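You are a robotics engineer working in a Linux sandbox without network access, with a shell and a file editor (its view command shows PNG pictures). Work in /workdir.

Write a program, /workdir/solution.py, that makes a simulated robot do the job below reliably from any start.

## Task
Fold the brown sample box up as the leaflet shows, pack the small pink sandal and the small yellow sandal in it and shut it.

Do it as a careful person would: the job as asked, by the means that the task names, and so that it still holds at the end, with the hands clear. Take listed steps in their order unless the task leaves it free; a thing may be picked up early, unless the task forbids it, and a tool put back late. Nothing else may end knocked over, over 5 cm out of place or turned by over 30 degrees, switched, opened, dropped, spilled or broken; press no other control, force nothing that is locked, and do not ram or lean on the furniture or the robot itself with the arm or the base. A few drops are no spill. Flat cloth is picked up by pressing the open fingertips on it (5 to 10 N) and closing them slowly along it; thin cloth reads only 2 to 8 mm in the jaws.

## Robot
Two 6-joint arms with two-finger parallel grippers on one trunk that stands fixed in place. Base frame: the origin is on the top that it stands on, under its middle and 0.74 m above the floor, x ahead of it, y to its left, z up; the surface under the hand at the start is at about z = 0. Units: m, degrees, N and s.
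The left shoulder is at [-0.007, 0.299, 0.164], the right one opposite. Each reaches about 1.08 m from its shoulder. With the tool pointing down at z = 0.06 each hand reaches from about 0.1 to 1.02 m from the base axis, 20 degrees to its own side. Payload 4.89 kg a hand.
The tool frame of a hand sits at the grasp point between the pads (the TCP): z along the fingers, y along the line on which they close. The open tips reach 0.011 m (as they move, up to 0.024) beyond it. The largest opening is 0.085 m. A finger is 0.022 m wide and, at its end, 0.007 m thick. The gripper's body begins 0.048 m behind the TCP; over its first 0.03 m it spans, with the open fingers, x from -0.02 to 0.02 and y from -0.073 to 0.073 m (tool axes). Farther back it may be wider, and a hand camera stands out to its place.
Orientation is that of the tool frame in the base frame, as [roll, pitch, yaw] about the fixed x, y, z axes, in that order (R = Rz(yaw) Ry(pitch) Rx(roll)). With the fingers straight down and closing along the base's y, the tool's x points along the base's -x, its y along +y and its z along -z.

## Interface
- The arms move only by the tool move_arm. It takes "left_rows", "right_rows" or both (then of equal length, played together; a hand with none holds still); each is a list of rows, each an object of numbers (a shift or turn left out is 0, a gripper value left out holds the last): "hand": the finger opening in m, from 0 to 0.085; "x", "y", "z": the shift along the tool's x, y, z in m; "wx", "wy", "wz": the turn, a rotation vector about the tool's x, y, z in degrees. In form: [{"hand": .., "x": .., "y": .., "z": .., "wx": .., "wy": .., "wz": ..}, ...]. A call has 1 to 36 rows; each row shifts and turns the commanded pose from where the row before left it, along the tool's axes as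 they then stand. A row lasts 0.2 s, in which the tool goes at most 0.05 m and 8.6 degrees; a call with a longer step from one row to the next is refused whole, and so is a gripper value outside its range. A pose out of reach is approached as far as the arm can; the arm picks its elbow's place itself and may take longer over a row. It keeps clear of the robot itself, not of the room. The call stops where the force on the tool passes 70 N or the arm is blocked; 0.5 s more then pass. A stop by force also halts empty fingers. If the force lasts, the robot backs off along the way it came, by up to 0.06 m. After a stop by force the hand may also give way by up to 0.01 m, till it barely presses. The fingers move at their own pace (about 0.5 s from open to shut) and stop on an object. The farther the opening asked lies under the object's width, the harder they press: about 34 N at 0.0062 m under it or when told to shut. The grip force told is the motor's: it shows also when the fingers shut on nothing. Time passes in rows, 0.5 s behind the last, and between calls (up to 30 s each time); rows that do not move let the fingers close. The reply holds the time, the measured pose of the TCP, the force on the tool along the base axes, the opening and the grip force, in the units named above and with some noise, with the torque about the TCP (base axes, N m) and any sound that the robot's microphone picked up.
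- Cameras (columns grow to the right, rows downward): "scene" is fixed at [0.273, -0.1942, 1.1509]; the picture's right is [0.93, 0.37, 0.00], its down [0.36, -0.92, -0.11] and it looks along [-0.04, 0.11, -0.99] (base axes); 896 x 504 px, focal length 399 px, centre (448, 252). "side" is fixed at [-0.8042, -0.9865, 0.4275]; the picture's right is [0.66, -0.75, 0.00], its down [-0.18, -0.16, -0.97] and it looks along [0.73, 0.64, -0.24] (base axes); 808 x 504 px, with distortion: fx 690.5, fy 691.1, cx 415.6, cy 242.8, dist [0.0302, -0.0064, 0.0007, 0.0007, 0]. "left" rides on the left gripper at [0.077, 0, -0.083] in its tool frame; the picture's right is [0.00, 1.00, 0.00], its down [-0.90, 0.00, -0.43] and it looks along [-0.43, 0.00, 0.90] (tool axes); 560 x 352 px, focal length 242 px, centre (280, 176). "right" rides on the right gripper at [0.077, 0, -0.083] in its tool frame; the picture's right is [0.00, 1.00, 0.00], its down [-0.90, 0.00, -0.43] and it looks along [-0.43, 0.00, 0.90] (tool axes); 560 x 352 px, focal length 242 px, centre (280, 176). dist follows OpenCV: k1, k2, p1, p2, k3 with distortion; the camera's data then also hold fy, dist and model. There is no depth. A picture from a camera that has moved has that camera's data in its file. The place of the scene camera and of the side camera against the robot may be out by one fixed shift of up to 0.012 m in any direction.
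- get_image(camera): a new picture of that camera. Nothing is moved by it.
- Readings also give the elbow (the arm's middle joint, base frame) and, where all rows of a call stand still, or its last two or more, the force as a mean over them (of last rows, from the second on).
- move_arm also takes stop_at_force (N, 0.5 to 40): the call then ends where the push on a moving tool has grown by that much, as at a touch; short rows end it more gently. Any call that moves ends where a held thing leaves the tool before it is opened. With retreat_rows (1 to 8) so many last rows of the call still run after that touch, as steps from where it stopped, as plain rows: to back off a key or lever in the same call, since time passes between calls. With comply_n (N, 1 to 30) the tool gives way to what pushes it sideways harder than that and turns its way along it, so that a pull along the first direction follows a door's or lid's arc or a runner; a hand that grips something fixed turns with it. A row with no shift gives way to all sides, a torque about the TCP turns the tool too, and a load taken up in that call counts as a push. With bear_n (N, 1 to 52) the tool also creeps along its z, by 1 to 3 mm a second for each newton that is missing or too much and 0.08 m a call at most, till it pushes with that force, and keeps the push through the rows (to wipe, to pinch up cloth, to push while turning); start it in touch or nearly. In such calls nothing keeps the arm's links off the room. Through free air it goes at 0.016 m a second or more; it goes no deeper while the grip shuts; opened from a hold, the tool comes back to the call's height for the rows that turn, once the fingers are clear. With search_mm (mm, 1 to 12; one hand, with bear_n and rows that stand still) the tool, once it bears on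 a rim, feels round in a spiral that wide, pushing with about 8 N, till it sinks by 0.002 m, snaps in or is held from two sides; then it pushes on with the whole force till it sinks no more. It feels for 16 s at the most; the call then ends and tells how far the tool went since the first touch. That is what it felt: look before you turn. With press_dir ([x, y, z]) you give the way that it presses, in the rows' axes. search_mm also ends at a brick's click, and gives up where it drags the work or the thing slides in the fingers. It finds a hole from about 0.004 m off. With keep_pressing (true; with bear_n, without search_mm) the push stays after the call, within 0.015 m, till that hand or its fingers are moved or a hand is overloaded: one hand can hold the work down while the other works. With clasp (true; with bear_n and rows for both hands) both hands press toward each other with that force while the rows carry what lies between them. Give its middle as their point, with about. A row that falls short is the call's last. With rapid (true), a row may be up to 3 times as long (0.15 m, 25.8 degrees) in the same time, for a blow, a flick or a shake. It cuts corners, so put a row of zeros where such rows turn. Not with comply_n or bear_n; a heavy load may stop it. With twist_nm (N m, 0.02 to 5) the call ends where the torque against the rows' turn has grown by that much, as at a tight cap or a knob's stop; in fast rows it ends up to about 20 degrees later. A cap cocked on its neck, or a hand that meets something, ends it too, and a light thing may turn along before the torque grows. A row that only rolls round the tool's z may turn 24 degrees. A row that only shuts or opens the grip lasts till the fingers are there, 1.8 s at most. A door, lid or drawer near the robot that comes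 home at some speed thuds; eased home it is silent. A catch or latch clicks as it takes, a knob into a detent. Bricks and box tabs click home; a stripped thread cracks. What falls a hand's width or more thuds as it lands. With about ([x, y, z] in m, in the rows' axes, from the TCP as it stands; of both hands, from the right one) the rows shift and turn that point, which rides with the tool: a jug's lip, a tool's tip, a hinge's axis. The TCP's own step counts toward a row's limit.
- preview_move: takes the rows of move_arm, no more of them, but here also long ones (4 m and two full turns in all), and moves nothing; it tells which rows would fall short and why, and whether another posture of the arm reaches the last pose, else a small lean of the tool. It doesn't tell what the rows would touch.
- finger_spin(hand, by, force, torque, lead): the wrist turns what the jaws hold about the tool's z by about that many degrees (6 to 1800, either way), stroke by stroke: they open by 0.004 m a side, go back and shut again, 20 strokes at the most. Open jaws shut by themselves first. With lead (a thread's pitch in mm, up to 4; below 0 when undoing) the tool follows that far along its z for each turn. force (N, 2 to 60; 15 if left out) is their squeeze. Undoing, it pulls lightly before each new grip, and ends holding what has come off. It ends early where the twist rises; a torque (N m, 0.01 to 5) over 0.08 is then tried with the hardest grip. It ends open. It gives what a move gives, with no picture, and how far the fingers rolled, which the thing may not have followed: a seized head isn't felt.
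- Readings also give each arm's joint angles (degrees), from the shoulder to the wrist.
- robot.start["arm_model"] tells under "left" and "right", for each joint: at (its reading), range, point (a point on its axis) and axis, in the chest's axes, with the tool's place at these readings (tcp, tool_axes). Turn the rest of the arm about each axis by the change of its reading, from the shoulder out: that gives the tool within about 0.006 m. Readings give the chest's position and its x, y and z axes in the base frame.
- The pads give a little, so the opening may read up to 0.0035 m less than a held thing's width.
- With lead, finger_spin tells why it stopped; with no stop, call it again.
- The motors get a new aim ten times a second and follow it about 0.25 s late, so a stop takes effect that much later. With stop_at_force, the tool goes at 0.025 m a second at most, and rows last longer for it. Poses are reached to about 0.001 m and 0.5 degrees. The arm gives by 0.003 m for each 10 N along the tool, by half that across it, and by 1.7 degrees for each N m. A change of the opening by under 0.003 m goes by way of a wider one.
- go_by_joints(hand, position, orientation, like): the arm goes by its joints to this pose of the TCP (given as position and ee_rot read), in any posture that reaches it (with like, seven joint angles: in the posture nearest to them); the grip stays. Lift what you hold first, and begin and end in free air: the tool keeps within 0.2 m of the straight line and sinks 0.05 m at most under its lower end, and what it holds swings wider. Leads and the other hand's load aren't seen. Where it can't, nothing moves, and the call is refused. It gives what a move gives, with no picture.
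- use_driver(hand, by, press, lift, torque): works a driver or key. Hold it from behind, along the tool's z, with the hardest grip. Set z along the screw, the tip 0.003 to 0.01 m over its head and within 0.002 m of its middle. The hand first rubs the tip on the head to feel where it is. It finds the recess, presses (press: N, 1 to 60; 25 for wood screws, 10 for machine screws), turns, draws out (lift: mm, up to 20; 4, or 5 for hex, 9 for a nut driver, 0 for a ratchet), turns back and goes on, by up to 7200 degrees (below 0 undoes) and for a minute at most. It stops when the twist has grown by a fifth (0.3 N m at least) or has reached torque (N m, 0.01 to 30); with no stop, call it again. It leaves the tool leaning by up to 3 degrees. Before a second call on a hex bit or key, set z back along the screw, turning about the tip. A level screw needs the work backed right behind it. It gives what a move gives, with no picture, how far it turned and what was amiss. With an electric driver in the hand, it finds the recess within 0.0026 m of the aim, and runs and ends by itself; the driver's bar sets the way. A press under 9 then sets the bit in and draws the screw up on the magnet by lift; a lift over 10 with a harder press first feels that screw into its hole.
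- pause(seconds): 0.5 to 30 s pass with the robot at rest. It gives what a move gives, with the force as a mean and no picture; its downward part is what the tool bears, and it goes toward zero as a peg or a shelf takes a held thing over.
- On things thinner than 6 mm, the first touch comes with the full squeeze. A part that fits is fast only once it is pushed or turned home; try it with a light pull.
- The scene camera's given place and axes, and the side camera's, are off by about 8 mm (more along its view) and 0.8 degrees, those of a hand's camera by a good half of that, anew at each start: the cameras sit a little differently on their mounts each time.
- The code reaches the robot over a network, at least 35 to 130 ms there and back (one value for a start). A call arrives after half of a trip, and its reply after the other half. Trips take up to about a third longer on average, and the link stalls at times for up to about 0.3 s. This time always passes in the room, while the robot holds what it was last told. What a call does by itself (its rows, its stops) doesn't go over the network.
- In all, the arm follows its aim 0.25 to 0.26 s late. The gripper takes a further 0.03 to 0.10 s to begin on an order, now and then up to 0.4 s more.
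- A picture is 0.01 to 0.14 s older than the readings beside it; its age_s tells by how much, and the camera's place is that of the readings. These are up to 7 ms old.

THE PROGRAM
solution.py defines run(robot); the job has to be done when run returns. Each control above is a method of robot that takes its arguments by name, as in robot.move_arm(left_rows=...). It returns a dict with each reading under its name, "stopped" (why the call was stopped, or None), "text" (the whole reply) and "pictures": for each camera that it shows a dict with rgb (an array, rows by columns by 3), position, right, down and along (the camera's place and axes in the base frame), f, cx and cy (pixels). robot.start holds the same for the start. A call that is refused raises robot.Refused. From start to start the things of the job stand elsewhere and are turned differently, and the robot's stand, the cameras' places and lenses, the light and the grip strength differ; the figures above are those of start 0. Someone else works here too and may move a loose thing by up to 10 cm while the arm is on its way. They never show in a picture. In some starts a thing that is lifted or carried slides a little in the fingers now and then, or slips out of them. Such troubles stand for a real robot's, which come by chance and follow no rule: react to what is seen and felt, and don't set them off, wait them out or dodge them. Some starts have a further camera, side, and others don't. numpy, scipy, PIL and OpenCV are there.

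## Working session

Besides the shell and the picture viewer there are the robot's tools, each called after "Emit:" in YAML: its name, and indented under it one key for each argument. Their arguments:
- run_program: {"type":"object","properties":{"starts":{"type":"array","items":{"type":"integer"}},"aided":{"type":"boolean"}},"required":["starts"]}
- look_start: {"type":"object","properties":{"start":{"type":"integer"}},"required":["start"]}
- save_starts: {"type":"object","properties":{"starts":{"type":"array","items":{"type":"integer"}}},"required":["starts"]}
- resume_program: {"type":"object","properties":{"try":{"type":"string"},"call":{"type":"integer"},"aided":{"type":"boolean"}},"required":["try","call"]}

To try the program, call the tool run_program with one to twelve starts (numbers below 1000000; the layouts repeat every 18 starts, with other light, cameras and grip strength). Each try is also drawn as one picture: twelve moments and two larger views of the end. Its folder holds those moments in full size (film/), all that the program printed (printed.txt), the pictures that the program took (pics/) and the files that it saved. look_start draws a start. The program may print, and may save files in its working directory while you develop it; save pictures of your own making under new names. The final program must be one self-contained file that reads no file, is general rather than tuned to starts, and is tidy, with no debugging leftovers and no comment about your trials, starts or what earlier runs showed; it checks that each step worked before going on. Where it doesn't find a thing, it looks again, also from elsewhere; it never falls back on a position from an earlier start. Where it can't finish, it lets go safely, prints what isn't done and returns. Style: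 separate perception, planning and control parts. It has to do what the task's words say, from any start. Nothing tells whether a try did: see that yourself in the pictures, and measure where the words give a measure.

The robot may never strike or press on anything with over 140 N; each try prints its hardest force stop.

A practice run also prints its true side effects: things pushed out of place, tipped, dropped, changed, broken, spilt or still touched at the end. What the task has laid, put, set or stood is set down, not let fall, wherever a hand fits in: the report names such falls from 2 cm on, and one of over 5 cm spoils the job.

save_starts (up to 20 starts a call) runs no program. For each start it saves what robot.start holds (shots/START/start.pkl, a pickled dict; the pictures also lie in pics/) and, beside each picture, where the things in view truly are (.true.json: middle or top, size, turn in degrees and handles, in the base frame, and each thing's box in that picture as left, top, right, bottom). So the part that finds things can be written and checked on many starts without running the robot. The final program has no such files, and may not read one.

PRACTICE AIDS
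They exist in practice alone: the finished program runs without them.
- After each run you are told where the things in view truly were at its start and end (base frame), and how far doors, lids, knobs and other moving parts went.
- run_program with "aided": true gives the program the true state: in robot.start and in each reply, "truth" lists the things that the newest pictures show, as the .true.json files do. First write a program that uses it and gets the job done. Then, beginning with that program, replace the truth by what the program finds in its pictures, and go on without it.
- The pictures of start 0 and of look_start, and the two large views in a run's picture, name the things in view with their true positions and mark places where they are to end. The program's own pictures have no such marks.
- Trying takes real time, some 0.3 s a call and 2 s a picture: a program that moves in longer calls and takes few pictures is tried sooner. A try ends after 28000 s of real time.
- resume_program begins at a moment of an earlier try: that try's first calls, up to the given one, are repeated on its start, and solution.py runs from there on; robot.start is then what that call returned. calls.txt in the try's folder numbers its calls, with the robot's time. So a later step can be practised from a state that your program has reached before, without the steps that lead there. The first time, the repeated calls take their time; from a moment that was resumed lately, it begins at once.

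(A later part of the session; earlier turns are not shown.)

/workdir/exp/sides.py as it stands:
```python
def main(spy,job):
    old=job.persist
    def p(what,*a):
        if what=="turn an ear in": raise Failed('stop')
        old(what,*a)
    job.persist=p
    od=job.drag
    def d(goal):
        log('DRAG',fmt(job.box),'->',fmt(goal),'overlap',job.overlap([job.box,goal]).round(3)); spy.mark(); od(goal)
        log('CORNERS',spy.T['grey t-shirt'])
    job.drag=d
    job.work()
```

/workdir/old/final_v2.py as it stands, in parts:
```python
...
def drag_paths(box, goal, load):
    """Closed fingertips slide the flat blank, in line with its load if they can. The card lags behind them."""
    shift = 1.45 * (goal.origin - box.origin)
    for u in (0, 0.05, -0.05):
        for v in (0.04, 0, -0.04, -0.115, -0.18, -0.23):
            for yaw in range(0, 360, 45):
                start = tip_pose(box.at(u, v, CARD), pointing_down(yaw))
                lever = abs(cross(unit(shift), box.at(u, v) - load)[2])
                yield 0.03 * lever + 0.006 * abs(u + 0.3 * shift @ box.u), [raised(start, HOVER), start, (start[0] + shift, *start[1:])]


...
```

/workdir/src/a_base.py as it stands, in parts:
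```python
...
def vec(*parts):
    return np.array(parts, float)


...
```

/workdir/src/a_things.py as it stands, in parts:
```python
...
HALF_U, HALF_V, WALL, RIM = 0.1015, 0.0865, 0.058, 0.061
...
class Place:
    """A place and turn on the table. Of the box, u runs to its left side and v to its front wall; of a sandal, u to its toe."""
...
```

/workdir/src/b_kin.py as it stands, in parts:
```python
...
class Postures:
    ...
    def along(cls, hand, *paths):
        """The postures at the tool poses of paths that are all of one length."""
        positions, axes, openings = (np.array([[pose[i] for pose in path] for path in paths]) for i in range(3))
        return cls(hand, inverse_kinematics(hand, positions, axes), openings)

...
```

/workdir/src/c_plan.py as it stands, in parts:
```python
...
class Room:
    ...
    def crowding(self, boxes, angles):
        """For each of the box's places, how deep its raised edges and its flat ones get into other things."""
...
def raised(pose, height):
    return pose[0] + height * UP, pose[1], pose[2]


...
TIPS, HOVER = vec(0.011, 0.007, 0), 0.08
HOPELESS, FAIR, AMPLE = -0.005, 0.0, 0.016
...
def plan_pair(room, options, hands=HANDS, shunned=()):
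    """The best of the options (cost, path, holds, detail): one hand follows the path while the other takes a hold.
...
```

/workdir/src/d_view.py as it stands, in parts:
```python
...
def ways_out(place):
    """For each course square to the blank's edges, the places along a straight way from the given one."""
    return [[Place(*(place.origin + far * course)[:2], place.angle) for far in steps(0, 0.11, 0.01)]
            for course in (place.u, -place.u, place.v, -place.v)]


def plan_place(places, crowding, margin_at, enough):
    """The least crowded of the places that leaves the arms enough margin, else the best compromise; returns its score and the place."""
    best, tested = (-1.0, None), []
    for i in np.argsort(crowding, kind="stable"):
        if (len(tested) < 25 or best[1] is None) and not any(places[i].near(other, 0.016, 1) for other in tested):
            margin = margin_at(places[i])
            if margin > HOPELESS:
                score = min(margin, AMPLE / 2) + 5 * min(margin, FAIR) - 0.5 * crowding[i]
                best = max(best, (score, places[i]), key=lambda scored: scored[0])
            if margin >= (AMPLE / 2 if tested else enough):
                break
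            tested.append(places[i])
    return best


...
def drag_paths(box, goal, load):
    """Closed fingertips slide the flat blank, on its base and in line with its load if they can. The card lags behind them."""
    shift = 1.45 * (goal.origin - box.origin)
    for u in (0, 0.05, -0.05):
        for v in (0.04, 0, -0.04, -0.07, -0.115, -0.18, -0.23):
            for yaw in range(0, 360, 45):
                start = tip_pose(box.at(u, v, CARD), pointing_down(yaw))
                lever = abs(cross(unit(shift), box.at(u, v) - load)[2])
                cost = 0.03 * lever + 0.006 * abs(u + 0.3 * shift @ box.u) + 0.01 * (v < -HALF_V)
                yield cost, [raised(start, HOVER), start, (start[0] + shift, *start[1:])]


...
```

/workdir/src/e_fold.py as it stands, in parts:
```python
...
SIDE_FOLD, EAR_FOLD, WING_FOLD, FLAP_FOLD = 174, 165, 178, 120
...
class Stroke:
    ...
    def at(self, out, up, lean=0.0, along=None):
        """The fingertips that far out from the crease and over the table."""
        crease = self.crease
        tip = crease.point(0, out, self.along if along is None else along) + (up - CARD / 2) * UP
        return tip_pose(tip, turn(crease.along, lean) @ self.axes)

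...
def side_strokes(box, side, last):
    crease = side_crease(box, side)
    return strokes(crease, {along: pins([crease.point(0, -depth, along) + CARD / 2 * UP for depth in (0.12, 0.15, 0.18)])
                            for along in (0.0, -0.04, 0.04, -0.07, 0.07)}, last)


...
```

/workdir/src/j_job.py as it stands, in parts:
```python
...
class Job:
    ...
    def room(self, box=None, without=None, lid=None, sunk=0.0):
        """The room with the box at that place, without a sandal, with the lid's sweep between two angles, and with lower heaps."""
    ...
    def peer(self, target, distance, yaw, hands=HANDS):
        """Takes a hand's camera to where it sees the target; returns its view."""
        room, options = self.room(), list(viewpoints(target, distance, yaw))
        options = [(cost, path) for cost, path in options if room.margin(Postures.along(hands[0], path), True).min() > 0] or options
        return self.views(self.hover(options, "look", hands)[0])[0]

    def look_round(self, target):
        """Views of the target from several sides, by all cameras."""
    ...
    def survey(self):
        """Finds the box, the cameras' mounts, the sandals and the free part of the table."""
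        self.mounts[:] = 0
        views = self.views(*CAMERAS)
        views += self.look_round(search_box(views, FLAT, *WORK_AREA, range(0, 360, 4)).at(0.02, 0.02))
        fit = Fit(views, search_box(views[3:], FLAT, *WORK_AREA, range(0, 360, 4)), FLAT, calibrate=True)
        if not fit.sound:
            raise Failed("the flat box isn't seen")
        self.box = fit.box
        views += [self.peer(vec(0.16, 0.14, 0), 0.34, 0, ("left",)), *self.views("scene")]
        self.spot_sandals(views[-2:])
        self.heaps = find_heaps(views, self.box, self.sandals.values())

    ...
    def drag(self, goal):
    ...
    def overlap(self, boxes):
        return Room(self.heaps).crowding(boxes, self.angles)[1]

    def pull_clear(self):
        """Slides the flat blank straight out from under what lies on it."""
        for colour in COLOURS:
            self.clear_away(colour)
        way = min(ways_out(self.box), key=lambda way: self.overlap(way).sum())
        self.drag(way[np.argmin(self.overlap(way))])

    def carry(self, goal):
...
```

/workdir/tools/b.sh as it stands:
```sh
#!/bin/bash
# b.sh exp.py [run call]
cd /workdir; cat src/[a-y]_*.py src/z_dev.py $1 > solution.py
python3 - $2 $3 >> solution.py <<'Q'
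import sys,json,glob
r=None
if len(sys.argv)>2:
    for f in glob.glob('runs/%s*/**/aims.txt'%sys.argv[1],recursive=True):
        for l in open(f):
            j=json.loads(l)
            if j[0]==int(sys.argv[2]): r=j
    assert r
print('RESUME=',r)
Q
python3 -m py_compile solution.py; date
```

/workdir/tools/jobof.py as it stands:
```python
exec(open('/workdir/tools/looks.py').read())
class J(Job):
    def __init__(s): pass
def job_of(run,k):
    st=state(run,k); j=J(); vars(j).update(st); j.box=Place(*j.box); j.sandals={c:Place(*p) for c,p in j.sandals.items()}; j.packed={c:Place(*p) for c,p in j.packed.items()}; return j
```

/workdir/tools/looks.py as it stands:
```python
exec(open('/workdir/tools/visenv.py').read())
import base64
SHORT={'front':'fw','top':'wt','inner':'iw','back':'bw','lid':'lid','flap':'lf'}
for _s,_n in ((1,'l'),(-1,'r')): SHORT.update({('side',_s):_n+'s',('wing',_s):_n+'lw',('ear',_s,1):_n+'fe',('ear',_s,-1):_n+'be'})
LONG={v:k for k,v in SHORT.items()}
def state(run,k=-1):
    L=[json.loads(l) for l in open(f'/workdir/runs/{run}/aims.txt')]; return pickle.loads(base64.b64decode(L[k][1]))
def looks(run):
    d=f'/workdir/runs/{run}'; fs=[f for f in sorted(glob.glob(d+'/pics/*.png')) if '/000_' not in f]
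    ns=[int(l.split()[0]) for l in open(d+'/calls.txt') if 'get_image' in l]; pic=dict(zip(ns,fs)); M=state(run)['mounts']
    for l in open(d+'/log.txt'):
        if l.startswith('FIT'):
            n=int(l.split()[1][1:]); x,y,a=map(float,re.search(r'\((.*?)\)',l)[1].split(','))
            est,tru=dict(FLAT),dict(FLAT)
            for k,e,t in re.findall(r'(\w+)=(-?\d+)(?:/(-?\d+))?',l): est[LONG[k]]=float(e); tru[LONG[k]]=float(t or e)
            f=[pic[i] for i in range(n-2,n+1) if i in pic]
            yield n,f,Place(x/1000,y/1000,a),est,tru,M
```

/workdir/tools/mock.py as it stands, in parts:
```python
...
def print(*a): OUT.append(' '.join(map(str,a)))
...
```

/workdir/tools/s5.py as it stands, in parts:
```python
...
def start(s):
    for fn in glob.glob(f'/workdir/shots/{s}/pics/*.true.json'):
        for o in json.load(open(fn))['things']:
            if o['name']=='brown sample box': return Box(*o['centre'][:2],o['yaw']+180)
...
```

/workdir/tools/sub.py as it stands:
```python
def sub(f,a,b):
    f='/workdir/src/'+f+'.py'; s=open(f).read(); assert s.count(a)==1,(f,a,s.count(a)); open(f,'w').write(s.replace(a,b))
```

View /workdir/v/p.png

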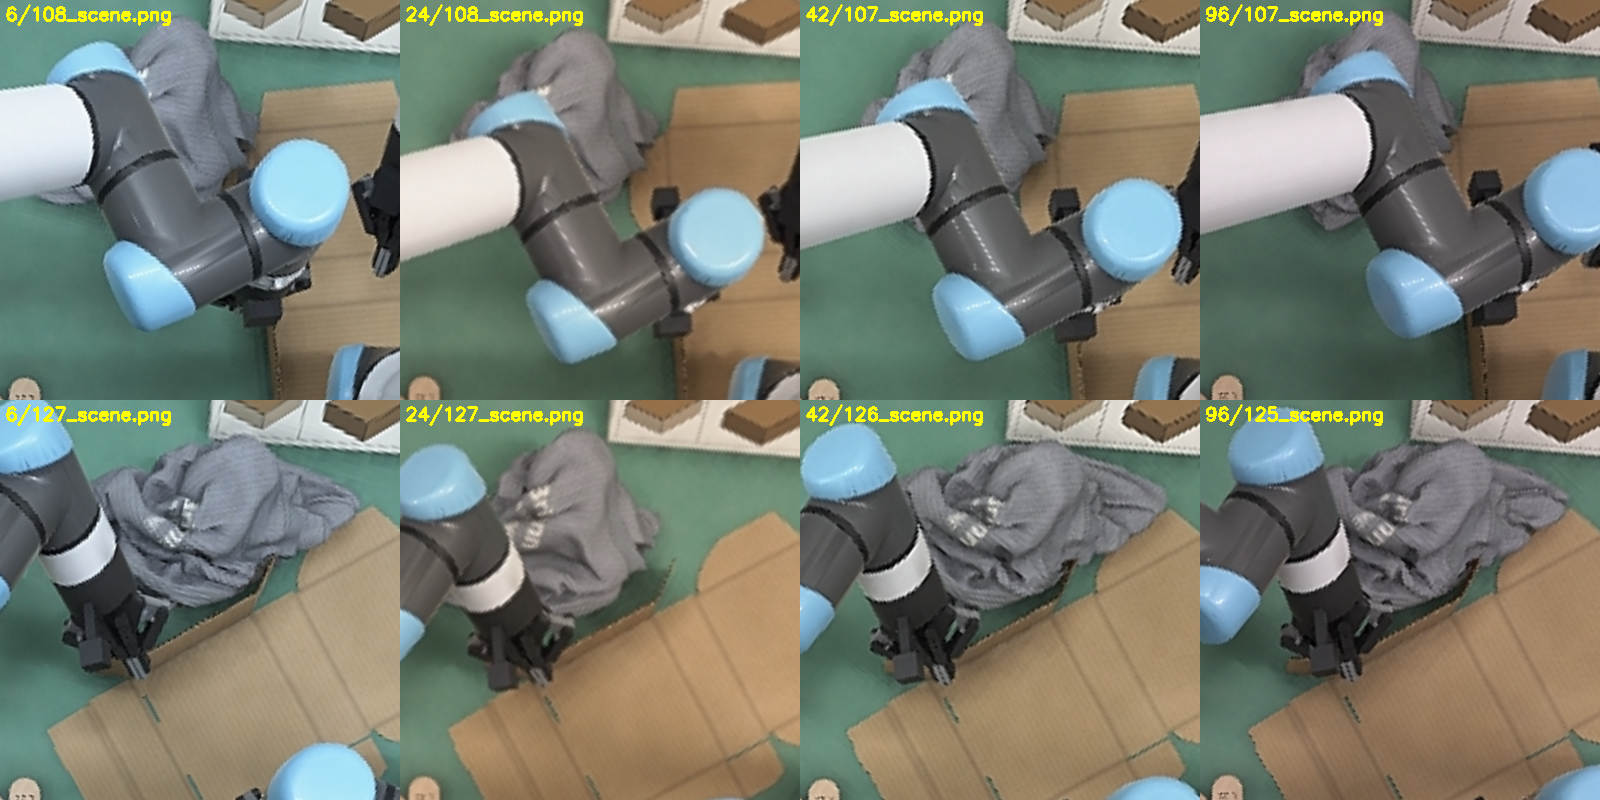

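```bash
cd /workdir && grep -h -B1 "passed its limit" runs/099*/log.txt | cut -c1-150; cat > /tmp/e.py <<'E'
exec(open('/workdir/tools/sub.py').read())
sub('d_view','''(len(tested) < 25 or best[1] is None)''','''(len(tested) < 25 or best[0] < FAIR)''')
sub('d_view','''for v in (0.04, 0, -0.04, -0.07, -0.115, -0.18, -0.23):''','''for v in (0.04, 0, -0.04, -0.115, -0.18, -0.23, -0.27):''')
sub('d_view','''                cost = 0.03 * lever + 0.006 * abs(u + 0.3 * shift @ box.u) + 0.01 * (v < -HALF_V)
                yield cost, [raised(start, HOVER), start, (start[0] + shift, *start[1:])]''','''                yield 0.03 * lever + 0.006 * abs(u + 0.3 * shift @ box.u), [raised(start, HOVER), start, (start[0] + shift, *start[1:])]''')
sub('d_view','''on its base and in line''','''in line''')
sub('j_job','''        """Slides the flat blank straight out from under what lies on it."""''','''        """Slides the flat blank out from under what lies on it, keeping to one course, and sees how far that has come along."""''')
sub('j_job','''        way = min(ways_out(self.box), key=lambda way: self.overlap(way).sum())
        self.drag(way[np.argmin(self.overlap(way))])
''','''        ways = ways_out(self.box)
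        course = np.argmin([self.overlap(way).sum() - 0.1 * (number in self.tried) for number, way in enumerate(ways)])
        self.tried.append(course)
        self.drag(ways[course][np.argmin(self.overlap(ways[course]))])
        self.map_table(self.look_round(self.box.at(0.05, -0.05)))
''')
sub('j_job','''        views += [self.peer(vec(0.16, 0.14, 0), 0.34, 0, ("left",)), *self.views("scene")]''','''        self.map_table(views)

    def map_table(self, views):
        views = [*views, self.peer(vec(0.16, 0.14, 0), 0.34, 0, ("left",)), *self.views("scene")]''')
E
python3 /tmp/e.py; nproc; cat > /tmp/t.py <<'E'
exec(open('/workdir/tools/jobof.py').read())
from multiprocessing import Pool
j=job_of('097_start60',-1)
xs=np.arange(0.05,0.23,0.025); ys=np.arange(-0.22,-0.40,-0.02)
def f(a):
    b=Place(*a); 
    return plan_pair(j.room(b),side_strokes(b,1,SIDE_FOLD))[0], max(j.room().crowding([b],{**j.angles,('side',1):x})[0][0] for x in (14,45,90,144)), j.overlap([b])[0]
for ang in (84,76):
    with Pool(8) as p: R=np.array(p.map(f,[(x,y,ang) for x in xs for y in ys])).reshape(len(xs),len(ys),3)
    print(ang,'     '+''.join('%11.0f'%(y*1000) for y in ys))
    for x,r in zip(xs,R): print('%5.0f   '%(x*1000),''.join('%4.0f/%2.0f/%2.0f '%tuple(abs(c) if i else c for i,c in enumerate(q*1000)) for q in r))
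E
time python3 /tmp/t.py
```

```text
 #114 prise_edge r 3 [-171   70   24] F [-3 -5 11] w0.0 [-1  0] 0   
 #115 prise_edge r 2 [-166   71   24] F [-1  0  2] w0.0 [ 3 -1] 0  lbe=-36 ls=87  stopped in row 2 (right hand): the force on the tool passed its limi
--
 #164 raise_panel r 2 [171 -69  26] F [-0.5 -0.3 -0.1] w0.1 [-3 -2] 0   
 #165 raise_panel r 14 [169 -69  24] F [0.5 0.6 0.1] w0.1 [-2 -2] 1    stopped in row 3 (right hand): the force on the tool passed its limit at 70 N (
2
84             -220       -240       -260       -280       -300       -320       -340       -360       -380
   50      -4/ 0/24   -5/ 0/17   -5/ 0/ 6   -5/ 0/ 0   -5/ 0/ 0   -5/ 0/ 0   -5/ 0/ 0   -5/ 0/ 0   -5/ 8/ 0 
   75       5/ 2/47   -5/ 0/38   -5/ 0/25   -5/ 0/ 9   -5/ 0/ 0   -5/ 0/ 0   -5/ 0/ 0   -5/ 0/ 0   -5/ 5/ 0 
  100      20/ 4/70   12/ 0/57    5/ 0/39   -5/ 0/20   -5/ 0/ 1   -5/ 0/ 0   -5/ 0/ 0   -5/ 0/ 0   -5/ 2/ 0 
  125      25/ 2/84   24/ 0/65   16/ 0/45    2/ 0/25   -5/ 0/ 5   -5/ 0/ 0   -5/ 0/ 1   -5/ 0/ 3   -5/ 0/ 5 
  150      25/ 6/87   24/ 0/67   15/ 0/47   18/ 0/27    1/ 0/24   -5/ 0/24   -5/ 0/26   -5/ 0/28   -5/ 0/30 
  175      25/28/90   25/17/70   17/ 9/50   21/ 0/48   17/ 0/49    8/ 0/49   -5/ 0/51   -5/ 0/53   -5/ 0/55 
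  200      25/49/92   25/39/72   25/31/71   18/19/73   19/ 4/74   15/ 0/74    9/ 0/76    4/ 0/78   -2/ 0/80 
  225      25/67/92   20/62/94   20/50/96   23/35/98   18/18/98   15/ 2/99   17/ 0/100   25/ 0/103   16/ 0/105 
76             -220       -240       -260       -280       -300       -320       -340       -360       -380
   50       9/11/15    1/ 0/ 1   -5/ 0/ 0   -5/ 0/ 0   -5/ 0/ 0   -5/ 0/ 0   -5/ 0/ 0   -5/ 0/ 0   -5/10/ 0 
   75       1/17/32   -1/ 0/14   -5/ 0/ 0   -5/ 0/ 0   -5/ 0/ 0   -5/ 0/ 0   -5/ 0/ 0   -5/ 0/ 0   -5/ 4/ 0 
  100      11/15/41    3/ 0/22    0/ 0/ 2   -5/ 0/ 0   -5/ 0/ 0   -5/ 0/ 0   -5/ 0/ 0   -5/ 0/ 0   -5/ 0/ 0 
  125      21/ 8/47   14/ 0/28   10/ 0/ 8   -2/ 0/ 1   -5/ 0/ 1   -5/ 0/ 3   -5/ 0/ 8   -5/ 0/11   -5/ 0/11 
  150      25/ 8/53   24/ 0/34   11/ 0/26   11/ 0/26    3/ 0/26   -5/ 0/28   -5/ 0/32   -5/ 0/36   -5/ 0/36 
  175      25/30/59   23/22/51   18/10/51   20/ 0/51   16/ 0/51    2/ 0/52   -4/ 0/56   -5/ 0/61   -5/ 0/61 
  200      23/54/73   18/42/76   18/28/75   15/13/76   18/ 0/76   23/ 0/77   15/ 0/80    5/ 0/85   -5/ 0/86 
  225      19/74/97   17/59/101   25/44/99   15/27/100   20/ 9/101   21/ 0/101   21/ 0/105   18/ 0/109   13/ 0/110 
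real	0m53.387s
user	1m21.443s
sys	0m23.475s
```

```bash
cd /workdir && tools/b.sh exp/sides.py
```

```text
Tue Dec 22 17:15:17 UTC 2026
```

Emit:
run_program:
  starts: [6,24,42,60,78,96,114]
  aided: true

```text
start 6: the program ran to its end; ended at 513 s after 272 calls; force stops 2, the hardest at 70 N; side effects: none; picture: runs/100_start6/film.png
truly, at the start (base frame, m): brown sample box middle [0.142, -0.188, 0.002], turned -92.0 degrees; small pink sandal middle [0.073, 0.209, 0.015], turned -63.0 degrees; brown sample box inside top [0.144, -0.188, 0.003], turned -92.0 degrees; small yellow sandal middle [0.262, 0.076, 0.015], turned -1.0 degrees; box leaflet middle [0.627, -0.326, 0.133], turned -95.0 degrees; grey t-shirt middle [0.43, -0.019, 0.048]; brown sample box right lid wing middle [0.368, -0.315, 0.003], turned to -0.0 degrees (shut 90.0, open 0.0); brown sample box lid flap middle [0.474, -0.198, 0.005], turned to -0.0 degrees (shut 90.0, open 0.0); brown sample box left lid wing middle [0.376, -0.075, 0.003], turned to 0.0 degrees (shut 90.0, open 0.0); brown sample box lid middle [0.368, -0.195, 0.003], turned to 0.3 degrees (shut 90.0, open 0.0); jewel stud middle [0.438, 0.234, 0.022], turned 0.0 degrees; brown sample box right back ear middle [0.25, -0.322, 0.002], turned to 0.0 degrees (shut 90.0, open 0.0); folded teal t-shirt middle [0.467, -0.724, 0.029], turned -89.0 degrees; low glitter strap middle [0.524, 0.302, 0.025], turned 0.0 degrees; tall silver strap middle [0.47, 0.302, 0.034], turned 0.0 degrees; folded teal t-shirt middle [0.484, -0.719, 0.009], turned -91.0 degrees
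truly, at the end (base frame, m): brown sample box middle [0.204, -0.157, 0.002], turned -151.0 degrees; small pink sandal middle [0.073, 0.209, 0.015], turned -63.0 degrees; brown sample box inside top [0.205, -0.159, 0.003], turned -151.0 degrees; small yellow sandal middle [0.06, 0.12, 0.015], turned -180.0 degrees; brown sample box left front ear middle [0.26, -0.006, 0.029], turned to -38.9 degrees (shut 90.0, open 0.0); brown sample box right front ear middle [0.046, -0.123, 0.029], turned to -39.4 degrees (shut 90.0, open 0.0); brown sample box left side middle [0.295, -0.108, 0.031], turned to 85.9 degrees (shut 90.0, open 0.0); brown sample box right side middle [0.113, -0.207, 0.031], turned to 86.4 degrees (shut 90.0, open 0.0); brown sample box front wall middle [0.149, -0.056, 0.002], turned to 0.1 degrees (shut 90.0, open 0.0); brown sample box wall top middle [0.133, -0.027, 0.002], turned to 0.0 degrees (shut 90.0, open 0.0); brown sample box inner wall middle [0.118, 0.001, 0.002], turned to 0.0 degrees (shut 90.0, open 0.0); grey t-shirt middle [0.426, -0.054, 0.041]; brown sample box right back ear middle [0.148, -0.309, 0.029], turned to -39.4 degrees (shut 90.0, open 0.0); brown sample box left back ear middle [0.362, -0.192, 0.029], turned to -38.9 degrees (shut 90.0, open 0.0); brown sample box back wall middle [0.26, -0.259, 0.002], turned to -0.0 degrees (shut 90.0, open 0.0); bent shank middle [0.257, 0.212, 0.035], turned 0.0 degrees
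truly, parts that move: brown sample box right lid wing turns from 90 (shut) to 0 (open) degrees: -0 at the start, -0 to 1.1 on the way, 1 at the end; brown sample box lid flap turns from 90 (shut) to 0 (open) degrees: -0 at the start, -0 to 3.2 on the way, 0.6 at the end; brown sample box left lid wing turns from 90 (shut) to 0 (open) degrees: 0 at the start, 0 to 2.9 on the way, 1 at the end; brown sample box lid turns from 90 (shut) to 0 (open) degrees: 0.3 at the start, -0.2 to 0.3 on the way, -0.2 at the end; brown sample box right back ear turns from 90 (shut) to 0 (open) degrees: 0 at the start, -78.8 to 0.4 on the way, -39.4 at the end; brown sample box front wall turns from 90 (shut) to 0 (open) degrees: -0 at the start, -0 to 0.2 on the way, 0.1 at the end; brown sample box left side turns from 90 (shut) to 0 (open) degrees: -0 at the start, -0 to 161.8 on the way, 85.9 at the end; brown sample box left front ear turns from 90 (shut) to 0 (open) degrees: -0 at the start, -78.9 to 0.1 on the way, -38.9 at the end

start 24: the program ran to its end; ended at 396 s after 209 calls; force stops 0; side effects: none; picture: runs/100_start24/film.png
truly, at the start (base frame, m): brown sample box middle [0.142, -0.188, 0.002], turned -92.0 degrees; small pink sandal middle [0.073, 0.209, 0.015], turned -63.0 degrees; brown sample box inside top [0.144, -0.188, 0.003], turned -92.0 degrees; small yellow sandal middle [0.262, 0.076, 0.015], turned -1.0 degrees; grey t-shirt middle [0.43, -0.019, 0.048]; brown sample box left lid wing middle [0.376, -0.075, 0.003], turned to 0.0 degrees (shut 90.0, open 0.0); jewel stud middle [0.438, 0.234, 0.022], turned 0.0 degrees; box leaflet middle [0.627, -0.326, 0.133], turned -95.0 degrees; brown sample box lid flap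 middle [0.474, -0.198, 0.005], turned to -0.0 degrees (shut 90.0, open 0.0); low glitter strap middle [0.524, 0.302, 0.025], turned 0.0 degrees; tall silver strap middle [0.47, 0.302, 0.034], turned 0.0 degrees; folded teal t-shirt middle [0.467, -0.724, 0.029], turned -89.0 degrees; folded teal t-shirt middle [0.484, -0.719, 0.009], turned -91.0 degrees; brown sample box lid middle [0.368, -0.195, 0.003], turned to 0.3 degrees (shut 90.0, open 0.0); brown sample box left back ear middle [0.259, -0.061, 0.002], turned to -0.0 degrees (shut 90.0, open 0.0); bent shank middle [0.257, 0.212, 0.035], turned 0.0 degrees
truly, at the end (base frame, m): brown sample box middle [0.203, -0.137, 0.002], turned -151.0 degrees; small pink sandal middle [0.073, 0.209, 0.015], turned -63.0 degrees; brown sample box inside top [0.204, -0.138, 0.003], turned -151.0 degrees; small yellow sandal middle [0.058, 0.121, 0.015], turned -179.0 degrees; brown sample box left front ear middle [0.258, 0.016, 0.029], turned to -38.4 degrees (shut 90.0, open 0.0); brown sample box right front ear middle [0.045, -0.103, 0.029], turned to -39.4 degrees (shut 90.0, open 0.0); brown sample box left side middle [0.294, -0.086, 0.031], turned to 85.3 degrees (shut 90.0, open 0.0); brown sample box right side middle [0.113, -0.187, 0.031], turned to 86.3 degrees (shut 90.0, open 0.0); brown sample box front wall middle [0.147, -0.035, 0.002], turned to 0.1 degrees (shut 90.0, open 0.0); brown sample box wall top middle [0.131, -0.007, 0.002], turned to 0.0 degrees (shut 90.0, open 0.0); brown sample box inner wall middle [0.116, 0.021, 0.002], turned to 0.1 degrees (shut 90.0, open 0.0); grey t-shirt middle [0.425, -0.039, 0.043]; brown sample box right back ear middle [0.148, -0.288, 0.029], turned to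 -39.4 degrees (shut 90.0, open 0.0); brown sample box left back ear middle [0.361, -0.17, 0.029], turned to -38.4 degrees (shut 90.0, open 0.0); brown sample box back wall middle [0.259, -0.238, 0.002], turned to -0.0 degrees (shut 90.0, open 0.0); bent shank middle [0.257, 0.212, 0.035], turned 0.0 degrees
truly, parts that move: brown sample box left lid wing turns from 90 (shut) to 0 (open) degrees: 0 at the start, 0 to 3.4 on the way, 1.1 at the end; brown sample box lid flap turns from 90 (shut) to 0 (open) degrees: -0 at the start, -0 to 3.8 on the way, 0.9 at the end; brown sample box lid turns from 90 (shut) to 0 (open) degrees: 0.3 at the start, -0.3 to 0.3 on the way, -0.1 at the end; brown sample box left back ear turns from 90 (shut) to 0 (open) degrees: -0 at the start, -78.8 to 0.2 on the way, -38.4 at the end; brown sample box front wall turns from 90 (shut) to 0 (open) degrees: -0 at the start, -0 to 0.1 on the way, 0.1 at the end; brown sample box wall top turns from 90 (shut) to 0 (open) degrees: 0 at the start, 0 to 0.1 on the way, 0 at the end; brown sample box left side turns from 90 (shut) to 0 (open) degrees: -0 at the start, -0 to 161.5 on the way, 85.3 at the end; brown sample box right side turns from 90 (shut) to 0 (open) degrees: -0 at the start, -0 to 162.2 on the way, 86.3 at the end

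start 42: the program ran to its end; ended at 390 s after 208 calls; force stops 0; side effects: none; picture: runs/100_start42/film.png
truly, at the start (base frame, m): brown sample box middle [0.142, -0.188, 0.002], turned -92.0 degrees; small pink sandal middle [0.073, 0.209, 0.015], turned -63.0 degrees; brown sample box inside top [0.144, -0.188, 0.003], turned -92.0 degrees; small yellow sandal middle [0.262, 0.076, 0.015], turned -1.0 degrees; box leaflet middle [0.627, -0.326, 0.133], turned -95.0 degrees; grey t-shirt middle [0.43, -0.019, 0.048]; folded teal t-shirt middle [0.467, -0.724, 0.029], turned -89.0 degrees; brown sample box right lid wing middle [0.368, -0.315, 0.003], turned to -0.0 degrees (shut 90.0, open 0.0); folded teal t-shirt middle [0.484, -0.719, 0.009], turned -91.0 degrees; brown sample box left lid wing middle [0.376, -0.075, 0.003], turned to 0.0 degrees (shut 90.0, open 0.0); brown sample box lid flap middle [0.474, -0.198, 0.005], turned to -0.0 degrees (shut 90.0, open 0.0); jewel stud middle [0.438, 0.234, 0.022], turned 0.0 degrees; brown sample box lid middle [0.368, -0.195, 0.003], turned to 0.3 degrees (shut 90.0, open 0.0); low glitter strap middle [0.524, 0.302, 0.025], turned 0.0 degrees; tall silver strap middle [0.47, 0.302, 0.034], turned 0.0 degrees; brown sample box right back ear middle [0.25, -0.322, 0.002], turned to 0.0 degrees (shut 90.0, open 0.0)
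truly, at the end (base frame, m): brown sample box middle [0.204, -0.134, 0.002], turned -152.0 degrees; small pink sandal middle [0.073, 0.209, 0.015], turned -63.0 degrees; brown sample box inside top [0.205, -0.135, 0.003], turned -152.0 degrees; small yellow sandal middle [0.059, 0.119, 0.015], turned 180.0 degrees; brown sample box left front ear middle [0.261, 0.018, 0.029], turned to -38.6 degrees (shut 90.0, open 0.0); brown sample box right front ear middle [0.046, -0.098, 0.029], turned to -39.5 degrees (shut 90.0, open 0.0); brown sample box left side middle [0.295, -0.085, 0.031], turned to 85.4 degrees (shut 90.0, open 0.0); brown sample box right side middle [0.113, -0.183, 0.031], turned to 86.6 degrees (shut 90.0, open 0.0); brown sample box front wall middle [0.149, -0.032, 0.002], turned to 0.1 degrees (shut 90.0, open 0.0); brown sample box wall top middle [0.133, -0.003, 0.002], turned to 0.0 degrees (shut 90.0, open 0.0); brown sample box inner wall middle [0.118, 0.025, 0.002], turned to 0.0 degrees (shut 90.0, open 0.0); brown sample box right back ear middle [0.147, -0.285, 0.029], turned to -39.5 degrees (shut 90.0, open 0.0); grey t-shirt middle [0.428, -0.042, 0.042]; brown sample box left back ear middle [0.362, -0.169, 0.029], turned to -38.6 degrees (shut 90.0, open 0.0); brown sample box back wall middle [0.259, -0.236, 0.002], turned to -0.0 degrees (shut 90.0, open 0.0); bent shank middle [0.257, 0.212, 0.035], turned 0.0 degrees
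truly, parts that move: brown sample box right lid wing turns from 90 (shut) to 0 (open) degrees: -0 at the start, -0 to 1.1 on the way, 1 at the end; brown sample box left lid wing turns from 90 (shut) to 0 (open) degrees: 0 at the start, 0 to 3.4 on the way, 1.2 at the end; brown sample box lid flap turns from 90 (shut) to 0 (open) degrees: -0 at the start, -0 to 3.7 on the way, 1 at the end; brown sample box lid turns from 90 (shut) to 0 (open) degrees: 0.3 at the start, -0.2 to 0.3 on the way, -0.1 at the end; brown sample box right back ear turns from 90 (shut) to 0 (open) degrees: 0 at the start, -78.8 to 0.4 on the way, -39.5 at the end; brown sample box front wall turns from 90 (shut) to 0 (open) degrees: -0 at the start, -0 to 0.1 on the way, 0.1 at the end; brown sample box left side turns from 90 (shut) to 0 (open) degrees: -0 at the start, -0 to 161.6 on the way, 85.4 at the end; brown sample box wall top turns from 90 (shut) to 0 (open) degrees: 0 at the start, 0 to 0 on the way, 0 at the end

start 60: the program ran to its end; ended at 449 s after 219 calls; force stops 1, the hardest at 70 N; side effects: work shirt was pushed out of place; picture: runs/100_start60/film.png
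truly, at the start (base frame, m): brown sample box middle [0.142, -0.188, 0.002], turned -92.0 degrees; small pink sandal middle [0.073, 0.209, 0.015], turned -63.0 degrees; brown sample box inside top [0.144, -0.188, 0.003], turned -92.0 degrees; small yellow sandal middle [0.262, 0.076, 0.015], turned -1.0 degrees; grey t-shirt middle [0.43, -0.019, 0.048]; jewel stud middle [0.438, 0.234, 0.022], turned 0.0 degrees; box leaflet middle [0.627, -0.326, 0.133], turned -95.0 degrees; folded teal t-shirt middle [0.467, -0.724, 0.029], turned -89.0 degrees; low glitter strap middle [0.524, 0.302, 0.025], turned 0.0 degrees; tall silver strap middle [0.47, 0.302, 0.034], turned 0.0 degrees; brown sample box left lid wing middle [0.376, -0.075, 0.003], turned to 0.0 degrees (shut 90.0, open 0.0); folded teal t-shirt middle [0.484, -0.719, 0.009], turned -91.0 degrees; brown sample box lid flap middle [0.474, -0.198, 0.005], turned to -0.0 degrees (shut 90.0, open 0.0); brown sample box right lid wing middle [0.368, -0.315, 0.003], turned to -0.0 degrees (shut 90.0, open 0.0); padded heel pin middle [0.498, 0.386, 0.033], turned 0.0 degrees; bent shank middle [0.257, 0.212, 0.035], turned 0.0 degrees
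truly, at the end (base frame, m): brown sample box middle [0.046, -0.392, 0.002], turned -98.0 degrees; small pink sandal middle [0.073, 0.209, 0.015], turned -63.0 degrees; small yellow sandal middle [0.059, 0.121, 0.015], turned -179.0 degrees; bent shank middle [0.257, 0.212, 0.035], turned 0.0 degrees; right footbed middle [0.311, 0.294, 0.033], turned 0.0 degrees; jewel stud middle [0.438, 0.234, 0.022], turned 0.0 degrees; right slotted sole middle [0.311, 0.405, 0.033], turned 0.0 degrees; brown sample box right front ear middle [-0.083, -0.506, 0.002], turned to 0.0 degrees (shut 90.0, open 0.0); tall silver strap middle [0.47, 0.302, 0.034], turned 0.0 degrees; grey t-shirt middle [0.405, -0.098, 0.035]; brown sample box right side middle [0.028, -0.521, 0.002], turned to 0.2 degrees (shut 90.0, open 0.0); brown sample box inner wall middle [-0.133, -0.368, 0.002], turned to 0.1 degrees (shut 90.0, open 0.0)
truly, parts that move: brown sample box left lid wing turns from 90 (shut) to 0 (open) degrees: 0 at the start, 0 to 2.7 on the way, 1.2 at the end; brown sample box lid flap turns from 90 (shut) to 0 (open) degrees: -0 at the start, -0 to 3 on the way, 1 at the end; brown sample box right lid wing turns from 90 (shut) to 0 (open) degrees: -0 at the start, -0 to 0.7 on the way, 0.2 at the end; brown sample box front wall turns from 90 (shut) to 0 (open) degrees: -0 at the start, -0 to -0 on the way, -0 at the end; brown sample box left side turns from 90 (shut) to 0 (open) degrees: -0 at the start, -0 to 0.2 on the way, 0.2 at the end; brown sample box back wall turns from 90 (shut) to 0 (open) degrees: 0.5 at the start, -0.1 to 0.5 on the way, -0 at the end; brown sample box wall top turns from 90 (shut) to 0 (open) degrees: 0 at the start, 0 to 0.1 on the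 way, 0.1 at the end; brown sample box left front ear turns from 90 (shut) to 0 (open) degrees: -0 at the start, -0 to 0.1 on the way, 0.1 at the end
Trouble with the step 'fold the left side up': no room to slide the blank
Trouble with the step 'fold the left side up': no room to slide the blank
Trouble with the step 'fold the left side up': no room to slide the blank
Trouble with the step 'fold the left side up': no room to slide the blank
Trouble with the step 'fold the left side up': no room to slide the blank
Trouble with the step 'fold the left side up': no room to slide the blank
Trouble with the step 'fold the left side up': no room to slide the blank
Trouble with the step 'fold the left side up': no room to slide the blank

start 78: the program ran to its end; ended at 539 s after 274 calls; force stops 1, the hardest at 70 N; side effects: none; picture: runs/100_start78/film.png
truly, at the start (base frame, m): brown sample box middle [0.142, -0.188, 0.002], turned -92.0 degrees; small pink sandal middle [0.073, 0.209, 0.015], turned -63.0 degrees; brown sample box inside top [0.144, -0.188, 0.003], turned -92.0 degrees; small yellow sandal middle [0.262, 0.076, 0.015], turned -1.0 degrees; box leaflet middle [0.627, -0.326, 0.133], turned -95.0 degrees; brown sample box right lid wing middle [0.368, -0.315, 0.003], turned to -0.0 degrees (shut 90.0, open 0.0); grey t-shirt middle [0.43, -0.019, 0.048]; low glitter strap middle [0.524, 0.302, 0.025], turned 0.0 degrees; brown sample box lid flap middle [0.474, -0.198, 0.005], turned to -0.0 degrees (shut 90.0, open 0.0); brown sample box right back ear middle [0.25, -0.322, 0.002], turned to 0.0 degrees (shut 90.0, open 0.0); jewel stud middle [0.438, 0.234, 0.022], turned 0.0 degrees; brown sample box lid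 middle [0.368, -0.195, 0.003], turned to 0.3 degrees (shut 90.0, open 0.0); tall silver strap middle [0.47, 0.302, 0.034], turned 0.0 degrees; brown sample box left lid wing middle [0.376, -0.075, 0.003], turned to 0.0 degrees (shut 90.0, open 0.0); brown sample box back wall middle [0.258, -0.191, 0.002], turned to 0.5 degrees (shut 90.0, open 0.0); padded heel pin middle [0.498, 0.386, 0.033], turned 0.0 degrees
truly, at the end (base frame, m): brown sample box middle [0.197, -0.142, 0.002], turned -152.0 degrees; small pink sandal middle [0.073, 0.209, 0.015], turned -63.0 degrees; brown sample box inside top [0.198, -0.143, 0.003], turned -152.0 degrees; small yellow sandal middle [0.057, 0.118, 0.015], turned 180.0 degrees; brown sample box left front ear middle [0.254, 0.01, 0.029], turned to -38.5 degrees (shut 90.0, open 0.0); brown sample box right front ear middle [0.039, -0.107, 0.029], turned to -39.1 degrees (shut 90.0, open 0.0); brown sample box left side middle [0.288, -0.093, 0.031], turned to 85.6 degrees (shut 90.0, open 0.0); brown sample box right side middle [0.106, -0.191, 0.031], turned to 85.9 degrees (shut 90.0, open 0.0); brown sample box front wall middle [0.142, -0.04, 0.002], turned to 0.1 degrees (shut 90.0, open 0.0); brown sample box wall top middle [0.127, -0.012, 0.002], turned to 0.0 degrees (shut 90.0, open 0.0); brown sample box inner wall middle [0.112, 0.017, 0.002], turned to 0.0 degrees (shut 90.0, open 0.0); brown sample box right back ear middle [0.14, -0.293, 0.029], turned to -39.1 degrees (shut 90.0, open 0.0); grey t-shirt middle [0.423, -0.048, 0.042]; brown sample box left back ear middle [0.355, -0.177, 0.029], turned to -38.5 degrees (shut 90.0, open 0.0); brown sample box back wall middle [0.252, -0.244, 0.002], turned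 to -0.0 degrees (shut 90.0, open 0.0); bent shank middle [0.257, 0.212, 0.035], turned 0.0 degrees
truly, parts that move: brown sample box right lid wing turns from 90 (shut) to 0 (open) degrees: -0 at the start, -0 to 0.7 on the way, 0.7 at the end; brown sample box lid flap turns from 90 (shut) to 0 (open) degrees: -0 at the start, -0 to 3.3 on the way, 0.9 at the end; brown sample box right back ear turns from 90 (shut) to 0 (open) degrees: 0 at the start, -78.8 to 0.5 on the way, -39.1 at the end; brown sample box lid turns from 90 (shut) to 0 (open) degrees: 0.3 at the start, -0.3 to 0.6 on the way, -0.1 at the end; brown sample box left lid wing turns from 90 (shut) to 0 (open) degrees: 0 at the start, 0 to 3.1 on the way, 1.3 at the end; brown sample box back wall turns from 90 (shut) to 0 (open) degrees: 0.5 at the start, -0.1 to 0.5 on the way, -0 at the end; brown sample box front wall turns from 90 (shut) to 0 (open) degrees: -0 at the start, -0 to 0.1 on the way, 0.1 at the end; brown sample box left side turns from 90 (shut) to 0 (open) degrees: -0 at the start, -0 to 161.4 on the way, 85.6 at the end

start 96: the program ran to its end; ended at 420 s after 189 calls; force stops 1, the hardest at 70 N; side effects: work shirt was pushed out of place; picture: runs/100_start96/film.png
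truly, at the start (base frame, m): brown sample box middle [0.142, -0.188, 0.002], turned -92.0 degrees; small pink sandal middle [0.073, 0.209, 0.015], turned -63.0 degrees; brown sample box inside top [0.144, -0.188, 0.003], turned -92.0 degrees; small yellow sandal middle [0.262, 0.076, 0.015], turned -1.0 degrees; box leaflet middle [0.627, -0.326, 0.133], turned -95.0 degrees; grey t-shirt middle [0.43, -0.019, 0.048]; brown sample box right lid wing middle [0.368, -0.315, 0.003], turned to -0.0 degrees (shut 90.0, open 0.0); brown sample box lid flap middle [0.474, -0.198, 0.005], turned to -0.0 degrees (shut 90.0, open 0.0); brown sample box lid middle [0.368, -0.195, 0.003], turned to 0.3 degrees (shut 90.0, open 0.0); brown sample box left lid wing middle [0.376, -0.075, 0.003], turned to 0.0 degrees (shut 90.0, open 0.0); jewel stud middle [0.438, 0.234, 0.022], turned 0.0 degrees; brown sample box right back ear middle [0.25, -0.322, 0.002], turned to 0.0 degrees (shut 90.0, open 0.0); low glitter strap middle [0.524, 0.302, 0.025], turned 0.0 degrees; tall silver strap middle [0.47, 0.302, 0.034], turned 0.0 degrees; brown sample box back wall middle [0.258, -0.191, 0.002], turned to 0.5 degrees (shut 90.0, open 0.0); folded teal t-shirt middle [0.467, -0.724, 0.029], turned -89.0 degrees
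truly, at the end (base frame, m): brown sample box middle [0.035, -0.349, 0.002], turned -93.0 degrees; small pink sandal middle [0.073, 0.209, 0.015], turned -63.0 degrees; brown sample box inside top [0.036, -0.349, 0.003], turned -93.0 degrees; small yellow sandal middle [0.059, 0.119, 0.015], turned 180.0 degrees; bent shank middle [0.257, 0.212, 0.035], turned 0.0 degrees; right footbed middle [0.311, 0.294, 0.033], turned 0.0 degrees; jewel stud middle [0.438, 0.234, 0.022], turned 0.0 degrees; right slotted sole middle [0.311, 0.405, 0.033], turned 0.0 degrees; grey t-shirt middle [0.415, -0.077, 0.04]; tall silver strap middle [0.47, 0.302, 0.034], turned 0.0 degrees; brown sample box right front ear middle [-0.085, -0.473, 0.002], turned to 0.3 degrees (shut 90.0, open 0.0); brown sample box left back ear middle [0.154, -0.225, 0.002], turned to 0.2 degrees (shut 90.0, open 0.0)
truly, parts that move: brown sample box right lid wing turns from 90 (shut) to 0 (open) degrees: -0 at the start, -0 to 0.9 on the way, 0.9 at the end; brown sample box lid flap turns from 90 (shut) to 0 (open) degrees: -0 at the start, -0 to 3.1 on the way, 1.1 at the end; brown sample box lid turns from 90 (shut) to 0 (open) degrees: 0.3 at the start, 0 to 0.4 on the way, 0 at the end; brown sample box left lid wing turns from 90 (shut) to 0 (open) degrees: 0 at the start, 0 to 2.6 on the way, 1.4 at the end; brown sample box right back ear turns from 90 (shut) to 0 (open) degrees: 0 at the start, 0 to 0.5 on the way, 0.4 at the end; brown sample box back wall turns from 90 (shut) to 0 (open) degrees: 0.5 at the start, -0.1 to 0.5 on the way, -0 at the end; brown sample box front wall turns from 90 (shut) to 0 (open) degrees: -0 at the start, -0 to -0 on the way, -0 at the end; brown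 sample box left side turns from 90 (shut) to 0 (open) degrees: -0 at the start, -0 to 0.2 on the way, 0.2 at the end
Trouble with the step 'fold the left side up': no room to slide the blank
Trouble with the step 'fold the left side up': no room to slide the blank
Trouble with the step 'fold the left side up': no room to slide the blank
Trouble with the step 'fold the left side up': no room to slide the blank
Trouble with the step 'fold the left side up': no room to slide the blank
Trouble with the step 'fold the left side up': no room to slide the blank
Trouble with the step 'fold the left side up': no room to slide the blank
Trouble with the step 'fold the left side up': no room to slide the blank

start 114: the program ran to its end; ended at 280 s after 158 calls; force stops 0; side effects: none; picture: runs/100_start114/film.png
truly, at the start (base frame, m): brown sample box middle [0.142, -0.188, 0.002], turned -92.0 degrees; small pink sandal middle [0.073, 0.209, 0.015], turned -63.0 degrees; brown sample box inside top [0.144, -0.188, 0.003], turned -92.0 degrees; small yellow sandal middle [0.262, 0.076, 0.015], turned -1.0 degrees; grey t-shirt middle [0.43, -0.019, 0.048]; brown sample box left lid wing middle [0.376, -0.075, 0.003], turned to 0.0 degrees (shut 90.0, open 0.0); box leaflet middle [0.627, -0.326, 0.133], turned -95.0 degrees; brown sample box lid flap middle [0.474, -0.198, 0.005], turned to -0.0 degrees (shut 90.0, open 0.0); brown sample box lid middle [0.368, -0.195, 0.003], turned to 0.3 degrees (shut 90.0, open 0.0); brown sample box right lid wing middle [0.368, -0.315, 0.003], turned to -0.0 degrees (shut 90.0, open 0.0); brown sample box left back ear middle [0.259, -0.061, 0.002], turned to -0.0 degrees (shut 90.0, open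 0.0); jewel stud middle [0.438, 0.234, 0.022], turned 0.0 degrees; bent shank middle [0.257, 0.212, 0.035], turned 0.0 degrees; brown sample box back wall middle [0.258, -0.191, 0.002], turned to 0.5 degrees (shut 90.0, open 0.0); brown sample box right back ear middle [0.25, -0.322, 0.002], turned to 0.0 degrees (shut 90.0, open 0.0); tall silver strap middle [0.47, 0.302, 0.034], turned 0.0 degrees
truly, at the end (base frame, m): brown sample box middle [0.143, -0.31, 0.002], turned -96.0 degrees; small pink sandal middle [0.073, 0.209, 0.015], turned -63.0 degrees; brown sample box inside top [0.145, -0.31, 0.003], turned -96.0 degrees; small yellow sandal middle [0.058, 0.119, 0.015], turned -180.0 degrees; bent shank middle [0.257, 0.212, 0.035], turned 0.0 degrees; right footbed middle [0.311, 0.294, 0.033], turned 0.0 degrees; jewel stud middle [0.438, 0.234, 0.022], turned 0.0 degrees; right slotted sole middle [0.311, 0.405, 0.033], turned 0.0 degrees; grey t-shirt middle [0.425, -0.044, 0.042]; brown sample box left side middle [0.157, -0.18, 0.002], turned to 0.1 degrees (shut 90.0, open 0.0); tall silver strap middle [0.47, 0.302, 0.034], turned 0.0 degrees; brown sample box left front ear middle [0.045, -0.168, 0.002], turned to 0.2 degrees (shut 90.0, open 0.0); brown sample box left back ear middle [0.269, -0.192, 0.002], turned to 0.2 degrees (shut 90.0, open 0.0)
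truly, parts that move: brown sample box left lid wing turns from 90 (shut) to 0 (open) degrees: 0 at the start, 0 to 3.3 on the way, 1.4 at the end; brown sample box lid flap turns from 90 (shut) to 0 (open) degrees: -0 at the start, -0 to 3.6 on the way, 1.1 at the end; brown sample box lid turns from 90 (shut) to 0 (open) degrees: 0.3 at the start, 0 to 0.3 on the way, 0 at the end; brown sample box right lid wing turns from 90 (shut) to 0 (open) degrees: -0 at the start, -0 to 1 on the way, 1 at the end; brown sample box left back ear turns from 90 (shut) to 0 (open) degrees: -0 at the start, -0 to 0.2 on the way, 0.2 at the end; brown sample box back wall turns from 90 (shut) to 0 (open) degrees: 0.5 at the start, -0 to 0.5 on the way, -0 at the end; brown sample box right back ear turns from 90 (shut) to 0 (open) degrees: 0 at the start, 0 to 0.5 on the way, 0.5 at the end; brown sample box front wall turns from 90 (shut) to 0 (open) degrees: -0 at the start, -0 to -0 on the way, -0 at the end
Trouble with the step 'pull the blank clear': the left hand was stopped (out of reach)
Trouble with the step 'pull the blank clear': the jaws missed the pink sandal or lost it
```

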